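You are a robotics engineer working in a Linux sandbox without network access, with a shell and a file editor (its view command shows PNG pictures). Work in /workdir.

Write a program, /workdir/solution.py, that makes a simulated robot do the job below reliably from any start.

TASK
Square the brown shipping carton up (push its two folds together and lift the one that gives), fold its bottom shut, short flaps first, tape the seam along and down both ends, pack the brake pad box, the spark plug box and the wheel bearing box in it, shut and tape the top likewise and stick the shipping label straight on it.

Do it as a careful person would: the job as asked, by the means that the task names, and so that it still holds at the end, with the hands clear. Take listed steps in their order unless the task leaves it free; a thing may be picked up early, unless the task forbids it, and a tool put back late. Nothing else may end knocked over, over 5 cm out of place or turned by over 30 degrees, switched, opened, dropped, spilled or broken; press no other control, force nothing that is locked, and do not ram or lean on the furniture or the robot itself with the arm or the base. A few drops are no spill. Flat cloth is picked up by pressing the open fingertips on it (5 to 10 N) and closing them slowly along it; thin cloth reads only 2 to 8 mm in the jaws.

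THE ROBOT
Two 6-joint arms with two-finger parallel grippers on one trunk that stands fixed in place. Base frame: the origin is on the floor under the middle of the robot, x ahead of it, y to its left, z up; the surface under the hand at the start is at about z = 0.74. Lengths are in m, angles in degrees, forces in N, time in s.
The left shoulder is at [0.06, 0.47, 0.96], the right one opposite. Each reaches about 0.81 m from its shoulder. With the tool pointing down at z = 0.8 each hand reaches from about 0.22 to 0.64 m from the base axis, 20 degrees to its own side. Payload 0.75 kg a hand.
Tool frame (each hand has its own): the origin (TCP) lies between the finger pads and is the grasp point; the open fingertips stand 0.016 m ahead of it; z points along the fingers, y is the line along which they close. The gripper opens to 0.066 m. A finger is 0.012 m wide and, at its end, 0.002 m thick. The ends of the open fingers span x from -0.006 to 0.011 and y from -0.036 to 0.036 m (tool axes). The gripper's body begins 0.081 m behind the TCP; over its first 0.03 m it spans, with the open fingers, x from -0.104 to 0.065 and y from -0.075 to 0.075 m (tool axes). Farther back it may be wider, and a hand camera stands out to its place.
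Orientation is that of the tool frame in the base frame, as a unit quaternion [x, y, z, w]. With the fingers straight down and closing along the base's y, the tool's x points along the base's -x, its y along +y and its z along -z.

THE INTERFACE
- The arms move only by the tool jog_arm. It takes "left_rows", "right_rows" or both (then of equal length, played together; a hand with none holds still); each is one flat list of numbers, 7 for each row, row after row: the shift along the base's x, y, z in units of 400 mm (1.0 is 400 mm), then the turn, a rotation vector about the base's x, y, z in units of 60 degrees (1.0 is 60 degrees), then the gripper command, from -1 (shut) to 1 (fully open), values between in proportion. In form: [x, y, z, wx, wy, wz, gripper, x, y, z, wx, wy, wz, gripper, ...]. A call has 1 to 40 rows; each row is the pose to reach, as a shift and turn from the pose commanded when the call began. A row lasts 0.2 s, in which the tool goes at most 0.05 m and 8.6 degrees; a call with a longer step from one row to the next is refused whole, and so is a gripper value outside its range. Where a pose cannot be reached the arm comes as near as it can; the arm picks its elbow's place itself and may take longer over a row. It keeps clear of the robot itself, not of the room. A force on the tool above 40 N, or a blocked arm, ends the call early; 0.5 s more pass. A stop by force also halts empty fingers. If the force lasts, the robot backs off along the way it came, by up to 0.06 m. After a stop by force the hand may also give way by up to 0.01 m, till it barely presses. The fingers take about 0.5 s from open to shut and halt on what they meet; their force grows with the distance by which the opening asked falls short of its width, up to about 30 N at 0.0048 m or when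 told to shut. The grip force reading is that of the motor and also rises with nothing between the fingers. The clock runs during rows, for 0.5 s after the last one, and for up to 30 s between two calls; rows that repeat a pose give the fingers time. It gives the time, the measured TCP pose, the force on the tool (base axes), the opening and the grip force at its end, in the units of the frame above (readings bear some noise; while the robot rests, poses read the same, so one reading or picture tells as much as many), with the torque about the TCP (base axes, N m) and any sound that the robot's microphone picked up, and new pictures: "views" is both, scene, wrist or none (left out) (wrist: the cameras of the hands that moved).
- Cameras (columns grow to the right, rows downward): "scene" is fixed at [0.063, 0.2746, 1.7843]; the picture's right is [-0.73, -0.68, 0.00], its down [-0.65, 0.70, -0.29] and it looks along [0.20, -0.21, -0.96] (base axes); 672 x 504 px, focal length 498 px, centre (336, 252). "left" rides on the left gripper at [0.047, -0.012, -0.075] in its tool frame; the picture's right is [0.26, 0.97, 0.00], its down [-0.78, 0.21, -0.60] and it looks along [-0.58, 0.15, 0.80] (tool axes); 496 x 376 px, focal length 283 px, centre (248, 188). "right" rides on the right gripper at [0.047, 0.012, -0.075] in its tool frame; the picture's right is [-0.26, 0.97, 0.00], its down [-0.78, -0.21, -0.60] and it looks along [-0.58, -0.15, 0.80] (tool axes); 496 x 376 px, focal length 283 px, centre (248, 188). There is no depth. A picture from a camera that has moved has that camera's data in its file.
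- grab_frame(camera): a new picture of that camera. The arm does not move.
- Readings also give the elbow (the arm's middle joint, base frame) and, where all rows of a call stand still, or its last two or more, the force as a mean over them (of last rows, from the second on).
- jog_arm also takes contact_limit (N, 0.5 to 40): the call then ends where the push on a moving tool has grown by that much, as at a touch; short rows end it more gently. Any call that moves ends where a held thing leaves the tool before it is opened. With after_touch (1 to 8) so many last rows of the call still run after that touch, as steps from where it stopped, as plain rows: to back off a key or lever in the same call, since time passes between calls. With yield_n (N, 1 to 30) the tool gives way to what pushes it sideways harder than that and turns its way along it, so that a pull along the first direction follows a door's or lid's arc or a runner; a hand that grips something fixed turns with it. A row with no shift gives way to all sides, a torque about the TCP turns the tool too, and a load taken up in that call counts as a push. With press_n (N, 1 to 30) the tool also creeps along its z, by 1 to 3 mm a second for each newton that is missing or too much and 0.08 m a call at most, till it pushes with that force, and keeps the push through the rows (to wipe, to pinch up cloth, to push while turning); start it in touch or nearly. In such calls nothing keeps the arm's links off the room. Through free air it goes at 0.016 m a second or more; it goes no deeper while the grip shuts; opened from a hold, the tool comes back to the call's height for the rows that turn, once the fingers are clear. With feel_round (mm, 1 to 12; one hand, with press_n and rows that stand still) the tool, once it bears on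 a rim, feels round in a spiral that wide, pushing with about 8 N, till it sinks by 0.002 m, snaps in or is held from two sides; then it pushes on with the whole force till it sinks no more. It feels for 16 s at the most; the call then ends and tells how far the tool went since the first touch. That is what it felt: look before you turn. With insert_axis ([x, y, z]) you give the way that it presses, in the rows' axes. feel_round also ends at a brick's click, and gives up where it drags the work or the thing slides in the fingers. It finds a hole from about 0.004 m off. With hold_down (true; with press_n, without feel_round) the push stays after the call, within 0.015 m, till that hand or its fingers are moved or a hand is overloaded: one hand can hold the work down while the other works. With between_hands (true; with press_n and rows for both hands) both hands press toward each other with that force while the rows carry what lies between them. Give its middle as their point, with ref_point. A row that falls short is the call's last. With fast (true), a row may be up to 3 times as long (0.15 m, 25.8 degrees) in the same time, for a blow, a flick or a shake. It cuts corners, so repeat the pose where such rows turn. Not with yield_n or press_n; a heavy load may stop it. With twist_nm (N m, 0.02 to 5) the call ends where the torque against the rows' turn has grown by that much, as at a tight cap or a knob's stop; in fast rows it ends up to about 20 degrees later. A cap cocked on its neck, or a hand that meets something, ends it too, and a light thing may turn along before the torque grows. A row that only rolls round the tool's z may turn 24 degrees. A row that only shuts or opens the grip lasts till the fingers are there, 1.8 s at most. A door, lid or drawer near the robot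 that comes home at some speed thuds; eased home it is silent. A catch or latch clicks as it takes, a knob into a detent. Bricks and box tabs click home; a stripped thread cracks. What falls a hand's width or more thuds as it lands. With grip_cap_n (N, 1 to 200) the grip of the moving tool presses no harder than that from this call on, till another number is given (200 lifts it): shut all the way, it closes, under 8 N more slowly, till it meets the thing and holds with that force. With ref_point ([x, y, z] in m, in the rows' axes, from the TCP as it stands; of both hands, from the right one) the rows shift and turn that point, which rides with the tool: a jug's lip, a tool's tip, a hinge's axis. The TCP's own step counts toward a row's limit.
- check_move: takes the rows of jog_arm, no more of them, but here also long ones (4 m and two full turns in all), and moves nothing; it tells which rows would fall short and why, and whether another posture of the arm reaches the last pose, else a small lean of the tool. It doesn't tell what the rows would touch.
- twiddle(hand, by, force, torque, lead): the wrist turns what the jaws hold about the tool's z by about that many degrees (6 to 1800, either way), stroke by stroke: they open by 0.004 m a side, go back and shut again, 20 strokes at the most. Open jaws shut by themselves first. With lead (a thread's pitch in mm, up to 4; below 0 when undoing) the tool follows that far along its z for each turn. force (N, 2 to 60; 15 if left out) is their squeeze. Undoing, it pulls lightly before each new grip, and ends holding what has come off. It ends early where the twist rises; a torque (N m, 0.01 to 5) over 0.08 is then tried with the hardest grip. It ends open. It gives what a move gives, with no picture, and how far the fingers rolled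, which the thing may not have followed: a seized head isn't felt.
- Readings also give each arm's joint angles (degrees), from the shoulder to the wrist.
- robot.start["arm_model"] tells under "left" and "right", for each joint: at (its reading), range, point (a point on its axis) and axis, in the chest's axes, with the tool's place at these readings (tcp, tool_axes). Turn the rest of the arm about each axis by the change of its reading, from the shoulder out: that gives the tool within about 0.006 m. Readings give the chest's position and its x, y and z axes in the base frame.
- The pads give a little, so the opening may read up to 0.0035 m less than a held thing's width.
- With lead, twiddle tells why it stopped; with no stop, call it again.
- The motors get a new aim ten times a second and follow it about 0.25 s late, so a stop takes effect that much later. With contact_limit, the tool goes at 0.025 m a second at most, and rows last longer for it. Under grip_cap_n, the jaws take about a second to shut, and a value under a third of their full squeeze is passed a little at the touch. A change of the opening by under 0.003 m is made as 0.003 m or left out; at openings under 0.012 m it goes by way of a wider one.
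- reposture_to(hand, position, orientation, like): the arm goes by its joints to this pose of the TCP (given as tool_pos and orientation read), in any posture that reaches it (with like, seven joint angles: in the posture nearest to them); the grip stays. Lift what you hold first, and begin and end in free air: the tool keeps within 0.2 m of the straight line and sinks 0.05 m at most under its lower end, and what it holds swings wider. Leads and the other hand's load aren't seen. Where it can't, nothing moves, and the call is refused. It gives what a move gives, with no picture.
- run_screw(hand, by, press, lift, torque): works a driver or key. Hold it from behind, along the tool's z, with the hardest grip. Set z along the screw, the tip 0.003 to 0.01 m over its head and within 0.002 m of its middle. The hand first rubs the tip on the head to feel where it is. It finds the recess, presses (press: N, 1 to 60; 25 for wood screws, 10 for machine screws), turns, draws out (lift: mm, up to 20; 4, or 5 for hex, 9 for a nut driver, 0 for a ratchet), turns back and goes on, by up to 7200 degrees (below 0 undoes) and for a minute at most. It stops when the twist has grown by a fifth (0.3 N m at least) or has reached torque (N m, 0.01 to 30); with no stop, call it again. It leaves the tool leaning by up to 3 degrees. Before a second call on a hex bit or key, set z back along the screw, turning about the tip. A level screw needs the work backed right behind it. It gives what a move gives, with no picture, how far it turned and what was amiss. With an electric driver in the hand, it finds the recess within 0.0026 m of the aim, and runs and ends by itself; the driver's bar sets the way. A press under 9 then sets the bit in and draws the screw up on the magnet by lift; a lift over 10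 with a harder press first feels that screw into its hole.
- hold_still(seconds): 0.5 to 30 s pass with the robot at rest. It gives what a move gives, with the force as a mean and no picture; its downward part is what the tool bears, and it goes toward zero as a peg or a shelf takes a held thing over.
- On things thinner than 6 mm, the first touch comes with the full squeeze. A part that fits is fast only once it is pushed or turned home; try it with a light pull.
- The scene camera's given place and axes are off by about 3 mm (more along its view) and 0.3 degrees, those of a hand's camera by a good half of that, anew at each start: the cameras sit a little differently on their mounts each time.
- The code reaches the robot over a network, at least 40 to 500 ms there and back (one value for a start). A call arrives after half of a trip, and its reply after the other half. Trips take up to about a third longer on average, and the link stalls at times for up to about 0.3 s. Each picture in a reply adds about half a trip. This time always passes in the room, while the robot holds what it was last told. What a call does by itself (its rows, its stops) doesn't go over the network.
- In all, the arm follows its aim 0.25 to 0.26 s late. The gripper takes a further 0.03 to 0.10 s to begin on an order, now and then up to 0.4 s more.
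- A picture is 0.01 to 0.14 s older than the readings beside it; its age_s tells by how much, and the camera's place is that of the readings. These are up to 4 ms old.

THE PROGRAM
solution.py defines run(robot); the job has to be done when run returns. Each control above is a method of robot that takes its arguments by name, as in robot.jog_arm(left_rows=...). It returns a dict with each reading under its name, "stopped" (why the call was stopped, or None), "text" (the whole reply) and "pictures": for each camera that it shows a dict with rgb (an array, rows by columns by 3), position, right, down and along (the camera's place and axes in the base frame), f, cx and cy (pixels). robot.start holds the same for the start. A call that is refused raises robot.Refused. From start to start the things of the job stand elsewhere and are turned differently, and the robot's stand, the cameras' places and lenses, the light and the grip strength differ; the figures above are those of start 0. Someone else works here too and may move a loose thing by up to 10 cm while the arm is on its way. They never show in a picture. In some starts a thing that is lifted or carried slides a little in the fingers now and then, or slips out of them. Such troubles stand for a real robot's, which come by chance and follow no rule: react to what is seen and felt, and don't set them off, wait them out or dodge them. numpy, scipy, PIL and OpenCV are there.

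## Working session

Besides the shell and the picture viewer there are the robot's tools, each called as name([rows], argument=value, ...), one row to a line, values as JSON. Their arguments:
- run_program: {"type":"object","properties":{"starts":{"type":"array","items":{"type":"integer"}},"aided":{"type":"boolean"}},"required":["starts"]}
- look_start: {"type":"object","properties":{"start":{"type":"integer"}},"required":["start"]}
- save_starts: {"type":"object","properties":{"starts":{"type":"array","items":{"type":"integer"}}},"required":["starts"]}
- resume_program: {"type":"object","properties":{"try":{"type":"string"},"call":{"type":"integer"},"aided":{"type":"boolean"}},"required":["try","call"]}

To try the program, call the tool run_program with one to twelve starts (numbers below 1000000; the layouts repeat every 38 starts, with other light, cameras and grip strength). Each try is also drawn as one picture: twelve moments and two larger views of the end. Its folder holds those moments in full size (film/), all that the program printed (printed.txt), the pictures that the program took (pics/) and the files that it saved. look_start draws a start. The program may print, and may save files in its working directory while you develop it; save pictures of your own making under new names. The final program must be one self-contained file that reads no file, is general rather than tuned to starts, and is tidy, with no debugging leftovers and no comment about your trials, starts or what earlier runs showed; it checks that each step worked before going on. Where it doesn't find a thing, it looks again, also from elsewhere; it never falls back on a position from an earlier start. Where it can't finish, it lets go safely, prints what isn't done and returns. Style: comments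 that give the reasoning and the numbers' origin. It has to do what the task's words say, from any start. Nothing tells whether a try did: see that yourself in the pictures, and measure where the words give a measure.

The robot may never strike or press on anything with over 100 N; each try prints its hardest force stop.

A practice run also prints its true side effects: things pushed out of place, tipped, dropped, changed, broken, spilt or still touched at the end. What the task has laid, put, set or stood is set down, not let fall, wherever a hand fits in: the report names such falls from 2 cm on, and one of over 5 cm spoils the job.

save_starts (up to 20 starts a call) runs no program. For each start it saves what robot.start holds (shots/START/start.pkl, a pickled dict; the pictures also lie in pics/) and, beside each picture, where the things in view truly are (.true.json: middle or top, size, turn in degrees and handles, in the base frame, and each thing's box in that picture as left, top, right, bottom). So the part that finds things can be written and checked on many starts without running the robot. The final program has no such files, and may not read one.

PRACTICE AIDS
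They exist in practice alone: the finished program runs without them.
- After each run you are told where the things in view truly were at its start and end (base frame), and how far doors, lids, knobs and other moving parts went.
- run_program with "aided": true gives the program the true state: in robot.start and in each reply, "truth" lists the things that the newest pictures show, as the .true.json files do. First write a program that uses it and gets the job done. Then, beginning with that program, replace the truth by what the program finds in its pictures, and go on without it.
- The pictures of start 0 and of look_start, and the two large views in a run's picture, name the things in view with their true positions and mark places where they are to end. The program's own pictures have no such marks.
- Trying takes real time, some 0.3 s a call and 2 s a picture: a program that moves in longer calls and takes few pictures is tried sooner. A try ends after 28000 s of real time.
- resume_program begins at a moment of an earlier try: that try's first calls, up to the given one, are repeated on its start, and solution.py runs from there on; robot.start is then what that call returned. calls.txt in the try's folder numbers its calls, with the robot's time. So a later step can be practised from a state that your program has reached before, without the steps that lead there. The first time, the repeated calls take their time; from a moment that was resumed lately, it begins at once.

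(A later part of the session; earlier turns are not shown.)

```bash
cd /workdir; ls; ls src dev
```

```text
__pycache__
dev
pics
runs
shots
solution.py
src
start0
dev:
core.py
dbg.py
dbg_geo.py
e1.py
e10.py
e11.py
e12.py
e13.py
e13_plough.py
e14.py
e15.py
e16.py
e17.py
e18.py
e19.py
e2.py
e20.py
e21.py
e22.py
e23.py
e24.py
e25.py
e26.py
e27.py
e3.py
e4.py
e5.py
e6.py
e7.py
e8.py
e9.py
face.py
k1.py
k2.py
kin.py
last.sh
layouts.py
lib0.py
mk.sh
mont.py
reach.py
tail.py
tapelib.py
vis.py

src:
dbg.py
p1_arms.py
```

```bash
cd /workdir; cat src/p1_arms.py; cat src/dbg.py
```

```text
import math
import re
from collections import namedtuple

import cv2
import numpy as np
from scipy import ndimage, optimize
from scipy.spatial.transform import Rotation

X, Y, Z = np.eye(3)
TABLE = 0.74
OPEN = 0.066


class Trouble(Exception):
    """A step did not go as it should."""


class Halted(Trouble):
    """The robot ended a move early."""


# ------------------------------------------------------------------ geometry

def unit(v):
    return np.asarray(v, float) / np.linalg.norm(v)


def rot(axis, degrees):
    return Rotation.from_rotvec(unit(axis) * math.radians(degrees)).as_matrix()


def sin(degrees):
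    return math.sin(math.radians(degrees))


def cos(degrees):
    return math.cos(math.radians(degrees))


def heading(degrees):
    return np.array([cos(degrees), sin(degrees), 0.0])


def azimuth(v):
    return math.degrees(math.atan2(v[1], v[0]))


def wrap(degrees, period=360.0):
    return (degrees + period / 2) % period - period / 2


def turn_between(a, b):
    """Rotation vector, in degrees, that takes orientation a to b."""
    return np.degrees(Rotation.from_matrix(b @ a.T).as_rotvec())


def turned(axes, by):
    return Rotation.from_rotvec(np.radians(by)).as_matrix() @ axes


DOWN = np.diag([-1.0, 1.0, -1.0])
TIP = np.array([0.0, 0.0, 0.0155])      # the ends of the shut fingers, in the tool frame


def tilt(toward, lean, roll=0.0):
    """Fingers leaning off straight down so that they point toward an azimuth.
    Roll 0: jaws side by side, camera underneath; +-90: one jaw over the other."""
    return rot(Z, toward) @ rot(Y, -lean) @ DOWN @ rot(Z, roll)


def at(point, axes, offset=TIP):
    """The tool pose that puts a point of the tool at a place."""
    return np.asarray(point, float) - axes @ offset, axes


def jaw(axes, toward, back=0.0):
    """The tool-frame place of the end of that open finger which lies toward a direction;
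    with back, of a point that far up its outer face, which slopes by 24 degrees."""
    return np.array([0, (OPEN / 2 + 0.445 * back) * np.sign(axes[:, 1] @ toward), TIP[2] - back])


# ------------------------------------------------------------------ the arms

# Link lengths and joint ranges as robot.start["arm_model"] gives them.
UPPER, FORE, HAND, ELBOW_OFFSET = 0.3059, 0.300, 0.1998, 11.31
JOINT_RANGE = np.array([[-175, 175], [-104, 70], [2, 178], [-175, 175], [-105, 126], [-175, 175]])
# How far each joint stays behind its command by friction (degrees) and how far it gives
# (degrees per N m). These and the weights in Arm.sag are fitted to the joints' readings.
FRICTION = np.array([0.27, 0.50, 0.42, 0.11, 0.11, 0.28])
SOFTNESS = np.array([0.82, 0.30, 0.30, 0.75, 0.30, 2.0])


def joint_room(q):
    return np.minimum(q - JOINT_RANGE[:, 0], JOINT_RANGE[:, 1] - q).min()


class Arm:
    """One arm's readings, and a model of it that tells which command brings the tool to a pose
    with a given push. The joints are so soft (up to 6 mm for each newton) that a push is best
    made by adding the joints' give to the command."""

    def __init__(self, name, reading):
        self.name = name
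        self.side = 1 if name == 'left' else -1
        self.shoulder = np.array([0.06, 0.47 * self.side, 0.96])
        self.read(reading)
        self.grip = self.width
        self.slack = np.zeros(6)
        self.push = np.zeros(3)         # the force that the tool is to exert,
        self.contact = TIP              # at this point of the tool
        self.load, self.load_at = 0.0, np.zeros(3)
        self.holding = False
        self.learn()

    def read(self, reading):
        self.pos = np.array(reading[self.name + '_tool_pos'], float)
        self.axes = Rotation.from_quat(reading[self.name + '_orientation']).as_matrix()
        self.force = np.array(reading[self.name + '_wrist_force'], float)
        self.width = reading[self.name + '_width']
        q = np.delete(reading[self.name + '_joint angles'], 2).astype(float)
        q[[0, 3, 5]] *= -self.side      # the left arm counts its rolling joints the other way
        self.joints = self.inverse(self.pos, self.axes, q)

    def point(self):
        return self.pos + self.axes @ self.contact

    def lag(self):
        """How far the contact point stays behind its aim."""
        return self.aim[0] + self.aim[1] @ self.contact - self.point()

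    def forward(self, q):
        waist = rot(Z, q[0])
        fore = waist @ rot(Y, q[1] + q[2])
        axes = fore @ rot(Z, q[3]) @ rot(Y, q[4]) @ rot(Z, q[5])
        elbow = self.shoulder + UPPER * (waist @ rot(Y, q[1] + ELBOW_OFFSET))[:, 2]
        return elbow + FORE * fore[:, 2] + HAND * axes[:, 2], axes

    def inverse(self, pos, axes, near=None):
        w = pos - HAND * axes[:, 2] - self.shoulder
        d = min(np.linalg.norm(w), UPPER + FORE - 1e-6)
        waist = azimuth(w)
        pitch = math.degrees(math.atan2(math.hypot(w[0], w[1]), w[2]))
        upper = pitch - math.degrees(math.acos((UPPER ** 2 + d * d - FORE ** 2) / (2 * UPPER * d)))
        fore = pitch + math.degrees(math.acos((FORE ** 2 + d * d - UPPER ** 2) / (2 * FORE * d)))
        m = (rot(Z, waist) @ rot(Y, fore)).T @ axes
        wrist = np.degrees([math.atan2(m[1, 2], m[0, 2]), math.acos(np.clip(m[2, 2], -1, 1)),
                            math.atan2(m[2, 1], -m[2, 0])])
        if near is not None:            # the wrist reaches each orientation in two ways
            both = [near[3:] + wrap(c - near[3:]) for c in (wrist, wrist * [1, -1, 1] + [180, 0, 180])]
            wrist = min(both, key=lambda c: np.abs(c - near[3:]).sum())
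        return np.r_[waist, upper - ELBOW_OFFSET, fore - upper + ELBOW_OFFSET, wrist]

    def posture(self, poses):
        """The joint angles for the first of these poses from which the arm can follow them all,
        and the room in degrees that is left to the joints' ends on the way."""
        q = self.inverse(*poses[0][:2])
        choices = []
        for first in (q, np.r_[q[:3], wrap(q[3:] * [1, -1, 1] + [180, 0, 180])]):
            now, room = first, np.inf
            for pose in poses:
                now = self.inverse(*pose[:2], now)
                room = min(room, joint_room(now))
            choices.append((first, room))
        return min(choices, key=lambda c: abs(c[0][3]) + 50 * max(0, 8 - c[1]))

    def sag(self, q):
        """Degrees to add to each joint to make up for the arm's weight."""
        upper, fore, roll, bend = q[1] + ELBOW_OFFSET, q[1] + q[2], q[3], q[4]
        elbow, wrist = UPPER * sin(upper), FORE * sin(fore)
        hand = HAND * (sin(fore) * cos(bend) + cos(fore) * cos(roll) * sin(bend))
        return np.array([0, -2.9 * elbow - 1.8 * wrist - 1.3 * hand, -1.8 * wrist - 1.0 * hand,
                         2.5 * HAND * sin(fore) * sin(roll) * sin(bend),
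                         -1.6 * HAND * (cos(fore) * sin(bend) + sin(fore) * cos(roll) * cos(bend)), 0])

    def levers(self, q, offset):
        """Metres that a point of the tool moves for a radian of each joint."""
        places = np.array([pos + axes @ offset for pos, axes in map(self.forward, q + 0.01 * np.eye(7, 6, -1))])
        return (places[1:] - places[0]) / math.radians(0.01)

    def give(self):
        """Metres that the contact point gives for each newton, as a matrix."""
        levers = self.levers(self.joints, self.contact)
        return levers.T @ np.diag(np.radians(SOFTNESS)) @ levers

    def lead(self, q, slack, push):
        """The command under which the joints come to rest at q."""
        q = q + self.sag(q) + slack
        if push.any():
            q = q + SOFTNESS * (self.levers(q, self.contact) @ push)
        if self.load:
            q = q + SOFTNESS * self.levers(q, self.load_at)[:, 2] * self.load
        return self.forward(q)

    def steps(self, path):
        """Commands for a dense path of (pos, axes, opening, push)."""
        before, slack, out = self.inverse(*self.aim, self.joints), self.slack, []
        for pos, axes, grip, push in path:
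            q = np.clip(self.inverse(pos, axes, before), JOINT_RANGE[:, 0] + 1, JOINT_RANGE[:, 1] - 1)
            if np.abs(q - self.inverse(pos, axes, before)).max() > 1: CLIPS.append((self.name, np.round(self.inverse(pos, axes, before))))  # DEBUG
            slack = np.clip(slack + 15 * (q - before), -FRICTION, FRICTION)
            before = q
            out.append((*self.lead(q, slack, push), grip, push, slack, (pos, axes)))
        return out

    def way_to(self, pos, q):
        """Poses that take the tool to a place in a straight line while the wrist's joints turn
        evenly to those of q. Unlike an even turn of the tool, this can pass a straight wrist."""
        start = now = self.inverse(*self.aim, self.joints)
        count = math.ceil(max(np.abs(q - start).sum() / 9, np.linalg.norm(pos - self.aim[0]) / 0.04, 1))
        poses = []
        for f in np.arange(1, count + 1) / count:
            even = start + f * (q - start)
            now = even.copy()
            for _ in range(4):
                miss = self.aim[0] + f * (pos - self.aim[0]) - self.forward(now)[0]
                levers = self.levers(now, np.zeros(3))[:3]
                now[:3] += np.degrees(np.linalg.solve(levers @ levers.T + 0.002 * np.eye(3), levers @ miss))
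                now = np.clip(now, np.minimum(even, JOINT_RANGE[:, 0] + 20), np.maximum(even, JOINT_RANGE[:, 1] - 20))
            poses.append(self.forward(now))
        return poses

    def learn(self):
        """In free air, whatever is left between aim and reading is an error in the estimate of
        the robot's command, from which all rows count."""
        self.command = self.lead(self.joints, self.slack, self.push)
        self.aim = (self.pos, self.axes)

    def rebase(self):
        """After a stop the robot takes the measured pose as its command."""
        self.command = self.aim = (self.pos, self.axes)
        self.push = np.zeros(3)
        self.slack = np.clip(-self.sag(self.joints), -FRICTION, FRICTION)


class Rig:
    """Moves both arms along waypoints (pos, axes, opening, push); None keeps a value."""

    def __init__(self, robot):
        self.robot = robot
        self.left, self.right = self.arms = Arm('left', robot.start), Arm('right', robot.start)
        self.heard = []
        self.time = robot.start['time_s']  # DEBUG

    def note(self, reading):
        for arm in self.arms:
            arm.read(reading)
        self.heard += re.findall(r'\w+', ' '.join(re.findall(r'heard: (.*)', reading['text'])))
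        self.time = reading['time_s']  # DEBUG
        remark(reading)  # DEBUG

    def move(self, paths, speed=0.15, turn=35.0, touching=False, wait=0, **options):
        paths = {a: [w] if isinstance(w, tuple) else list(w) for a, w in paths.items()}
        dense = {a: [] for a in paths}
        now = {a: (*a.aim, a.grip, a.push) for a in paths}
        for i in range(max(map(len, paths.values()))):
            goal = {a: tuple(old if new is None else np.asarray(new, float)
                             for old, new in zip(now[a], (*w[min(i, len(w) - 1)], None, None, None)))
                    for a, w in paths.items()}
            turns = {a: turn_between(now[a][1], goal[a][1]) for a in paths}
            seconds = max(max(np.linalg.norm(goal[a][0] - now[a][0]) / speed, np.linalg.norm(turns[a]) / turn,
                              np.linalg.norm(goal[a][3] - now[a][3]) / 15) for a in paths)
            count = max(1, math.ceil(seconds / 0.2 - 1e-6))
            for a in paths:
                for f in np.arange(1, count + 1) / count:
                    pos, grip, push = (now[a][k] + f * (goal[a][k] - now[a][k]) for k in (0, 2, 3))
                    dense[a].append((pos, turned(now[a][1], f * turns[a]), grip, push))
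            now = goal
        self.play({a: a.steps(dense[a] + dense[a][-1:] * wait) for a in paths}, options)
        if not touching:
            for a in paths:
                a.learn()

    def play(self, wanted, options):
        clips()  # DEBUG
        steps, last = {a: [] for a in wanted}, {a: a.command for a in wanted}
        for row in zip(*wanted.values()):       # a row may be 0.05 m and 8.6 degrees long
            row = dict(zip(wanted, row))
            turns = {a: turn_between(last[a][1], row[a][1]) for a in row}
            count = max(math.ceil(max(np.linalg.norm(row[a][0] - last[a][0]) / 0.049,
                                      np.linalg.norm(turns[a]) / 8.5, 0.1)) for a in row)
            for a in row:
                steps[a] += [(last[a][0] + f * (row[a][0] - last[a][0]), turned(last[a][1], f * turns[a]), *row[a][2:])
                             for f in np.arange(1, count + 1) / count]
            last = row
        total, first = len(next(iter(steps.values()))), 0
        while first < total:
            end = first + 1                     # a call takes 40 rows, and turns of under 180 degrees
            while end < min(total, first + 40) and all(
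                    np.linalg.norm(turn_between(a.command[1], steps[a][end][1])) < 170 for a in steps):
                end += 1
            rows = {a.name + '_rows': [float(x) for pos, axes, grip, *_ in steps[a][first:end]
                                       for x in (*(pos - a.command[0]) / 0.4, *turn_between(a.command[1], axes) / 60,
                                                 np.clip(2 * grip / OPEN - 1, -1, 1))] for a in steps}
            reading = self.robot.jog_arm(**rows, **options)
            self.note(reading)
            for a in steps:
                pos, axes, a.grip, a.push, a.slack, a.aim = steps[a][end - 1]
                a.command = (pos, axes)
            if reading['stopped']:
                for a in steps:
                    a.rebase()
                why = str(reading['stopped'])
                if 'left the tool' in why and not any(a.holding and a.name + ' hand' in why for a in steps):
                    row = first + int(re.search(r'row (\d+)', why).group(1)) - 1    # nothing was meant to be held
                    return self.play({a: steps[a][min(row, total - 1):] for a in steps}, options)
                raise Halted(why)
            if 'out of reach' in reading['text']:
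                for a in steps:
                    a.push = np.zeros(3)
                    a.learn()
                raise Halted(re.search(r'.*out of reach.*', reading['text']).group())
            first = end

    def travel(self, goals):
        """Go through free air to the first of each arm's poses, in a posture that suits them all."""
        goals = {a: [g] if isinstance(g, tuple) else g for a, g in goals.items()}
        postures = {a: a.posture(g)[0] for a, g in goals.items()}
        self.move({a: [(*pose, *g[0][2:3]) for pose in a.way_to(g[0][0], postures[a])] for a, g in goals.items()},
                  speed=0.25, turn=42)
        for a, q in postures.items():
            if abs(q[4]) > 15 and abs(a.joints[3] - q[3]) > 90:     # the wrist went round the other way
                print('REPOSTURE', a.name, np.round(a.joints), np.round(q))  # DEBUG
                self.note(self.robot.reposture_to(
                    hand=a.name, position=a.command[0].tolist(), orientation=Rotation.from_matrix(a.command[1]).as_quat().tolist(),
                    like=np.insert(q * [-a.side, 1, 1, -a.side, 1, -a.side], 2, 0).tolist()))
                a.learn()

    def place(self, paths, within=0.0012, **options):
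        """Move through free air, and correct until the readings are on the last waypoint."""
        self.move(paths, **options)
        goals = {a: (w if isinstance(w, tuple) else w[-1])[:2] for a, w in paths.items()}
        for _ in range(3):
            off = {a: g for a, g in goals.items() if np.linalg.norm(g[0] - a.pos) > within}
            if off:
                self.move(off)

    def grip(self, arm, opening, newtons=200):
        self.move({arm: (None, None, opening)}, touching=True, wait=6 if newtons < 200 else 4, grip_cap_n=newtons)

    def wait(self, seconds):
        self.note(self.robot.hold_still(seconds=seconds))

    def look(self, camera='scene'):
        return self.robot.grab_frame(camera=camera)['pictures'][camera]

# ---- debug helpers
import pickle, traceback
np.set_printoptions(linewidth=200, suppress=True, precision=4)
CLIPS = []
def clips():
    if CLIPS: print('CLIP', len(CLIPS), CLIPS[len(CLIPS) // 2]); CLIPS.clear()
def remark(r):
    rem = [l for l in r['text'].split('\n') if l and not l.startswith(('left_', 'right_', 'chest', 'time_s', 'left joints', 'right joints', 'stops so far', 'heard: rip'))]
    if rem: print('REMARK', r['time_s'], rem)
def short_names(r):
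    return {t['name'].replace('brown shipping carton', 'C').replace(' flap', '').replace('bottom', 'bot').replace('C ', ''): t for t in r.get('truth', [])}
def truth(rig, cam='scene'):
    return short_names(rig.robot.grab_frame(camera=cam))
def corner(T):
    for k, f in (('left wall', 0), ('right wall', 0), ('back wall', 1)):
        if k in T: return 180 - T[k]['now'] if f else T[k]['now']
def state(rig, cam='scene', names=(), T=None):
    T = T or truth(rig, cam); c = T.get('C', {})
    print('  t', rig.time, 'ang', corner(T), c.get('centre'), 'yaw', c.get('yaw'), 'tilt', c.get('tilt'), {k: round(v['now']) for k, v in sorted(T.items()) if k.endswith(('top', 'bot')) and abs(v['now']) > 2},
          [(k[:5], v.get('centre'), v.get('yaw'), v.get('tilt')) for k, v in T.items() if any(n in k for n in names)] or '')
    return T
def show(*arms):
    for a in arms: print(' ', a.name[0], 'lag', np.round(a.lag() * 1000).astype(int), 'F', np.round(a.force).astype(int), 'at', np.round(a.point(), 3), 'q', np.round(a.joints).astype(int), end='')
    print()
def resumed(rig):
    for a in rig.arms:
        if rig.robot.start[a.name + '_grasp_force'] > 8: a.grip = 0
def guarded(f):
    def run(robot):
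        try: f(robot)
        except Exception: print(traceback.format_exc()[-900:])
        print('\n' * 3 + ' ' * 3000)
    return run
```

```bash
cd /workdir/dev; for f in e12.py e13_plough.py e15.py e17.py e18.py; do echo "#### $f"; cat $f; done
```

```text
#### e12.py
def run(robot):
    rig=Rig(robot); L,R=rig.arms
    cx,cy=0.408-0.01,0.105
    RL=tilt(-90,25,-90); RR=tilt(90,22,90)
    oL=jaw(RL,Y); oR=jaw(RR,-Y); yl=cy+0.12; yr=cy-0.29
    rig.move({L:at([cx,yl+0.02,0.88],RL,oL)+(OPEN,),R:at([cx,yr-0.02,0.86],RR,oR)+(OPEN,)})
    rig.move({L:at([cx,yl+0.014,0.755],RL,oL),R:at([cx,yr-0.018,0.755],RR,oR)},speed=0.1)
    rig.move({L:at([cx,yl+0.014,0.736],RL,oL),R:at([cx,yr-0.018,0.733],RR,oR)},speed=0.02,free=False)
    zl=L.point(oL)[2]; zr=R.point(oR)[2]; hl,hr=0.0025,0.009; print(zl,zr)
    for d in (0.012,0.009,0.006,0.003):
        rig.move({L:at([cx,yl+d,zl+hl],RL,oL),R:at([cx,yr-d,zr+hr],RR,oR)},speed=0.02)
    def both(a,F,shift=0,w=OPEN,lean=25):
        t=math.radians(a); A=np.array([cx,yl-shift,zl+hl]); C=np.array([cx,yl-shift-0.24-0.17*math.cos(t),zr+0.003+0.17*math.sin(t)])
        f=F*unit(A-C); RR=tilt(90,max(22,a-10),90)
        return at(A,tilt(-90,lean,-90),oL*[1,w/OPEN,1])+(w,-Y*abs(f[1])),at(C,RR,oR)+(None,f)
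    def go(seq,fn,speed=0.05,**kw):
        w=[fn(*s) for s in seq]; rig.move({L:[x[0] for x in w],R:[x[1] for x in w]},speed=speed,free=False,turn=20,**kw); show(L,R,offs=(oL,oR)); T=state(rig)
    go([(2,0),(2,14),(8,14)],both)
    go([(18,12,0.02,OPEN,30),(30,10,0.04,OPEN,40),(40,7,0.05,OPEN,48),(50,4,0.06,OPEN,56)],both)
    ell=0.147
    def tip(xe,yA,phi,a,leanL,leanR,pitch,yaw=0,F=3):
        Fr=rot(Z,yaw)@rot(Y,phi); t=math.radians(a)
        A=np.array([xe,yA,0.74])+Fr@[-ell,0,0.003]; C=A+Fr@[0,-0.24-0.17*math.cos(t),0.17*math.sin(t)]; d=unit(A-C)
        return at(A,Fr@tilt(-90,leanL,-90)@rot(Y,-pitch),oL)+(None,-F*d),at(C,Fr@tilt(90,leanR,90)@rot(Y,-pitch),oR)+(None,F*d)
    y=yl-0.06
    go([(0.545,y,8,52,60,45,0),(0.46,y,10,54,64,50,0)],tip)
    go([(0.46,y,20,55,70,55,5),(0.46,y,30,56,76,60,10)],tip)
    go([(0.46,y,40,57,82,65,15),(0.46,y,50,58,88,70,20)],tip)
    go([(0.46,y,60,59,92,72,25),(0.455,y,70,60,96,74,30)],tip)
    go([(0.445,y,80,61,100,75,35),(0.43,y,90,62,100,75,40)],tip)
    go([(0.40,y,90,70,105,65,40,-15)],tip)
    go([(0.38,0.14,90,90,115,50,40,-25)],tip)
    go([(0.38,0.12,90,105,122,42,40,-30)],tip)
    go([(0.38,0.10,90,120,130,35,40,-35)],tip)
    for a,y in ((105,0.12),(90,0.14),(75,0.15),(55,0.17),(30,0.19)):
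        go([(0.38,y,90,a,130,35,40,-35+(120-a)/3,0)],tip)
    robot.hold_still(seconds=10); state(rig)
    quiet_end()
#### e13_plough.py
def run(robot):
    rig=Rig(robot); L,R=rig.arms
    def go(seq,fn,speed=0.05,turn=20,**kw):
        w=[fn(*s) for s in seq]; rig.move({L:[x[0] for x in w],R:[x[1] for x in w]},speed=speed,free=False,turn=turn,**kw); show(L,R); return state(rig)
    c,yaw,a=tframe(rig); print(c,yaw,a); u=heading(yaw); H=0.9235
    def plough(ang,lean,sl,r=0.086,F=3,off=0.004):
        out=[]
        for s in (-1,1):
            t=math.radians(ang); o=s*u; n=math.sin(t)*Z+math.cos(t)*o; A=tilt(azimuth(-o),lean,90*s)
            P=c+0.12*o+H*Z+r*(math.cos(t)*Z-math.sin(t)*o)+off*n
            out.append(at(P,A,np.array([0,(0.035+0.445*sl)*np.sign(-A[:,1]@o),0.0155-sl]))+(OPEN,-F*unit(o+Z)))
        return out
    def short(ang,lean,r=0.055,F=3,off=0.004):
        out=[]
        for s in (-1,1):
            t=math.radians(ang); o=s*u; n=math.sin(t)*Z+math.cos(t)*o; A=tilt(azimuth(-o),lean,0)
            P=c+0.12*o+H*Z+r*(math.cos(t)*Z-math.sin(t)*o)+off*n
            out.append(at(P,A,TIP+[-0.006*np.clip(5*A[:,0]@n,-1,1),0,0])+(0.0,-F*n))
        return out
    w=plough(0,-12,0.01,0.086,0,0.04); rig.swing({L:w[0],R:w[1]}); w=plough(0,-12,0.01,0.086,0,0.012); rig.place({L:w[0],R:w[1]}); state(rig)
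    go([(0,-12,0.01,0.086,0),(5,-12,0.014)],plough,speed=0.02)
    go([(15,-12,0.020)],plough,speed=0.03)
    go([(25,-12,0.025)],plough,speed=0.03)
    go([(36,-12,0,0.054),(45,-5,0,0.052),(55,0,0,0.05)],plough)
    go([(55,0,0,0.05,0,0.05)],plough)
    w=short(45,30,0.055,0,0.05); rig.swing({L:(L.pos+0.04*Z-0.06*u,),R:(R.pos+0.04*Z+0.06*u,)}) if 0 else rig.move({L:(L.pos+0.04*Z-0.06*u,),R:(R.pos+0.04*Z+0.06*u,)})
    rig.swing({L:(L.pos,w[0][1],0),R:(R.pos,w[1][1],0)}); rig.place({L:w[0],R:w[1]})
    go([(45,35,0.052),(60,35,0.052),(75,35,0.052),(90,30,0.052)],short)
    go([(90,30,0.052,0),(75,35,0.052,0),(55,35,0.052,0)],short)
    go([(75,35,0.052),(90,30,0.052),(105,25,0.05),(115,22,0.05)],short)
    go([(105,25,0.05,0),(90,30,0.05,0),(60,35,0.05,0)],short)
    quiet_end()
#### e15.py
def run(robot):
    rig=Rig(robot); L,R=rig.arms
    def go(seq,fn,speed=0.05,turn=20,**kw):
        w=[fn(*s) for s in seq]; rig.move({L:[x[0] for x in w],R:[x[1] for x in w]},speed=speed,free=False,turn=turn,**kw); show(L,R); return state(rig)
    c,yaw,a=tframe(rig); print(c,yaw,a)
    rig.move({L:(L.pos+0.07*Z+0.05*Y,),R:(R.pos+0.07*Z-0.03*Y,None,OPEN)})
    def pinch(c,yaw,z,w): return (c-0.085*heading(yaw+90)+z*Z,tilt(yaw+180,22),w)
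    rig.swing({L:(np.array([0.33,0.28,1.06]),tilt(-60,35),0),R:pinch(c,yaw,1.06,OPEN)})
    rig.place({R:pinch(c,yaw,0.995,OPEN)},speed=0.08)
    rig.move({R:pinch(c,yaw,0.995,0)},wait=3); state(rig); print(R.width)
    c1=np.array([0.39,-0.04,0]); y1=-35
    for f in (0.5,1):
        rig.move({R:[pinch(c+g*(c1-c),yaw+g*(y1-yaw),0.996,0) for g in np.linspace(f-0.5,f,6)[1:]]},turn=20); state(rig)
    rig.move({R:(None,None,0.04)},wait=2); rig.move({R:(R.pos+0.06*Z,)})
    c,yaw,a=tframe(rig); print(c,yaw,a); v=heading(yaw+90); H=0.9275
    def long(ang,lean,r=0.06,F=2,off=0.004):
        out=[]
        for s in (1,-1):
            t=math.radians(ang); o=s*v; n=math.sin(t)*Z+math.cos(t)*o; A=tilt(azimuth(-o)+(40 if s>0 else 0),lean,0)
            P=c+0.085*o+H*Z+r*(math.cos(t)*Z-math.sin(t)*o)+off*n
            out.append(at(P,A,TIP+[-0.006*np.clip(5*A[:,0]@n,-1,1),0,0])+(0.0,-F*n))
        return out
    w=long(0,45,0.14,0,0.03); rig.swing({L:w[0],R:w[1]}); w=long(0,45,0.07,0,0.015); rig.place({L:w[0],R:w[1]}); state(rig)
    go([(0,45,0.07,0),(10,45,0.07)],long,speed=0.02)
    go([(20,45,0.065),(30,45,0.06)],long,speed=0.03)
    go([(45,45,0.055),(60,45,0.055)],long)
    go([(75,45,0.055),(90,45,0.055,4)],long)
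    go([(95,45,0.055,5)],long)
    go([(90,45,0.055,0),(70,45,0.055,0),(50,45,0.055,0),(30,45,0.055,0)],long)
    quiet_end()
#### e17.py
def run(robot):
    rig=Rig(robot); L,R=rig.arms
    def go(seq,fn,speed=0.05,turn=20,**kw):
        w=[fn(*s) for s in seq]; rig.move({L:[x[0] for x in w],R:[x[1] for x in w]},speed=speed,free=False,turn=turn,**kw); show(L,R); return state(rig)
    c,yaw,a=tframe(rig); print(c,yaw,a); u=heading(yaw); v=heading(yaw+90); H=0.9235
    def short(ang,r=0.055,F=3,off=0.004):
        out=[]
        for s in (-1,1):
            t=math.radians(ang); o=s*u; n=math.sin(t)*Z+math.cos(t)*o
            A=tilt(yaw,15,0) if s<0 else rot(u,10)@tilt(yaw,0,0)
            P=c+0.12*o+H*Z+r*(math.cos(t)*Z-math.sin(t)*o)+off*n+(0.012*v if s>0 else 0)
            out.append(at(P,A,TIP+[-0.006*np.clip(5*A[:,0]@n,-1,1),0,0])+(0.0,-F*n))
        return out
    w=short(90,0.05,0,0.11); print(w[1][1][:,2]); rig.swing({L:w[0],R:w[1]}); w=short(70,0.05,0,0.015); rig.place({L:w[0],R:w[1]}); state(rig)
    go([(90,0.05),(105,0.05),(120,0.05),(135,0.05),(145,0.05)],short)
    robot.hold_still(seconds=20); state(rig)
    go([(135,0.05,0),(120,0.05,0),(105,0.05,0),(90,0.05,0),(90,0.05,0,0.11)],short)
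    c,yaw,a=tframe(rig); print(c,yaw,a); v=heading(yaw+90); H=0.9275
    def long(ang,lean,r=0.06,F=2,off=0.004):
        out=[]
        for s in (1,-1):
            t=math.radians(ang); o=s*v; n=math.sin(t)*Z+math.cos(t)*o; A=tilt(azimuth(-o)+(40 if s>0 else 0),lean,0)
            P=c+0.085*o+H*Z+r*(math.cos(t)*Z-math.sin(t)*o)+off*n
            out.append(at(P,A,TIP+[-0.006*np.clip(5*A[:,0]@n,-1,1),0,0])+(0.0,-F*n))
        return out
    w=long(0,45,0.12,0,0.03); rig.swing({L:w[0],R:w[1]}); w=long(0,45,0.07,0,0.015); rig.place({L:w[0],R:w[1]}); state(rig)
    go([(0,45,0.07,0),(10,45,0.07)],long,speed=0.02)
    go([(20,45,0.065),(30,45,0.06)],long,speed=0.03)
    go([(45,45,0.055),(60,45,0.055)],long)
    go([(75,45,0.055),(90,45,0.055,4)],long)
    go([(95,45,0.055,5)],long); robot.hold_still(seconds=15); state(rig)
    go([(90,45,0.055,0),(70,45,0.055,0),(50,45,0.055,0),(30,45,0.055,0)],long)
    quiet_end()
#### e18.py
def compliance(a):
    q=a.joints; here=a.forward(q)[0]
    J=np.array([a.forward(q+0.01*e)[0]-here for e in np.eye(6)])/math.radians(0.01)
    return J.T@np.diag(np.radians(SOFTNESS))@J
def run(robot):
    rig=Rig(robot); L,R=rig.arms
    extra={L:np.zeros(3),R:np.zeros(3)}
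    def go(seq,fn,speed=0.05,turn=20,gain=0.6,**kw):
        w=[fn(*s) for s in seq]; rig.move({a:[x[i][:3]+(x[i][3]+extra[a],) for x in w] for i,a in enumerate((L,R))},speed=speed,free=False,turn=turn,**kw); show(L,R)
        for a in (L,R): extra[a]=extra[a]+gain*np.linalg.solve(compliance(a)+0.001*np.eye(3),a.aim[0]-a.pos)
        print(np.round(extra[L],1),np.round(extra[R],1)); return state(rig)
    c,yaw,a=tframe(rig); print(c,yaw,a); v=heading(yaw+90); u=heading(yaw); H=0.9275
    def long(ang,lean,r=0.06,g=1,off=0.004):
        out=[]
        for s in (1,-1):
            t=math.radians(ang); o=s*v; n=math.sin(t)*Z+math.cos(t)*o; A=tilt(azimuth(-o)+(40 if s>0 else 0),lean,0)
            P=c+0.085*o+H*Z+r*(math.cos(t)*Z-math.sin(t)*o)+off*n
            out.append(at(P,A,TIP+[-0.006*np.clip(5*A[:,0]@n,-1,1),0,0])+(0.0,-g*0.45*min(ang/44,1)/r*n))
        return out
    w=long(0,45,0.12,0,0.03); rig.swing({L:w[0],R:w[1]}); w=long(0,45,0.072,0,0.015); rig.place({L:w[0],R:w[1]}); state(rig)
    print(np.round(compliance(L)*1000,1),np.round(compliance(R)*1000,1))
    go([(0,45,0.072),(10,45,0.072)],long,speed=0.02)
    go([(20,45,0.071)],long,speed=0.03)
    go([(30,45,0.070)],long,speed=0.03)
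    go([(42,45,0.068)],long,speed=0.03)
    go([(55,45,0.066)],long,speed=0.03)
    go([(70,47,0.064)],long)
    go([(82,50,0.062)],long)
    go([(90,50,0.06)],long,gain=0); robot.hold_still(seconds=20); state(rig)
    extra[L]*=0; extra[R]*=0
    go([(80,50,0.06,0.7),(65,47,0.06,0.3),(50,45,0.06,0),(30,45,0.06,0)],long)
    quiet_end()
```

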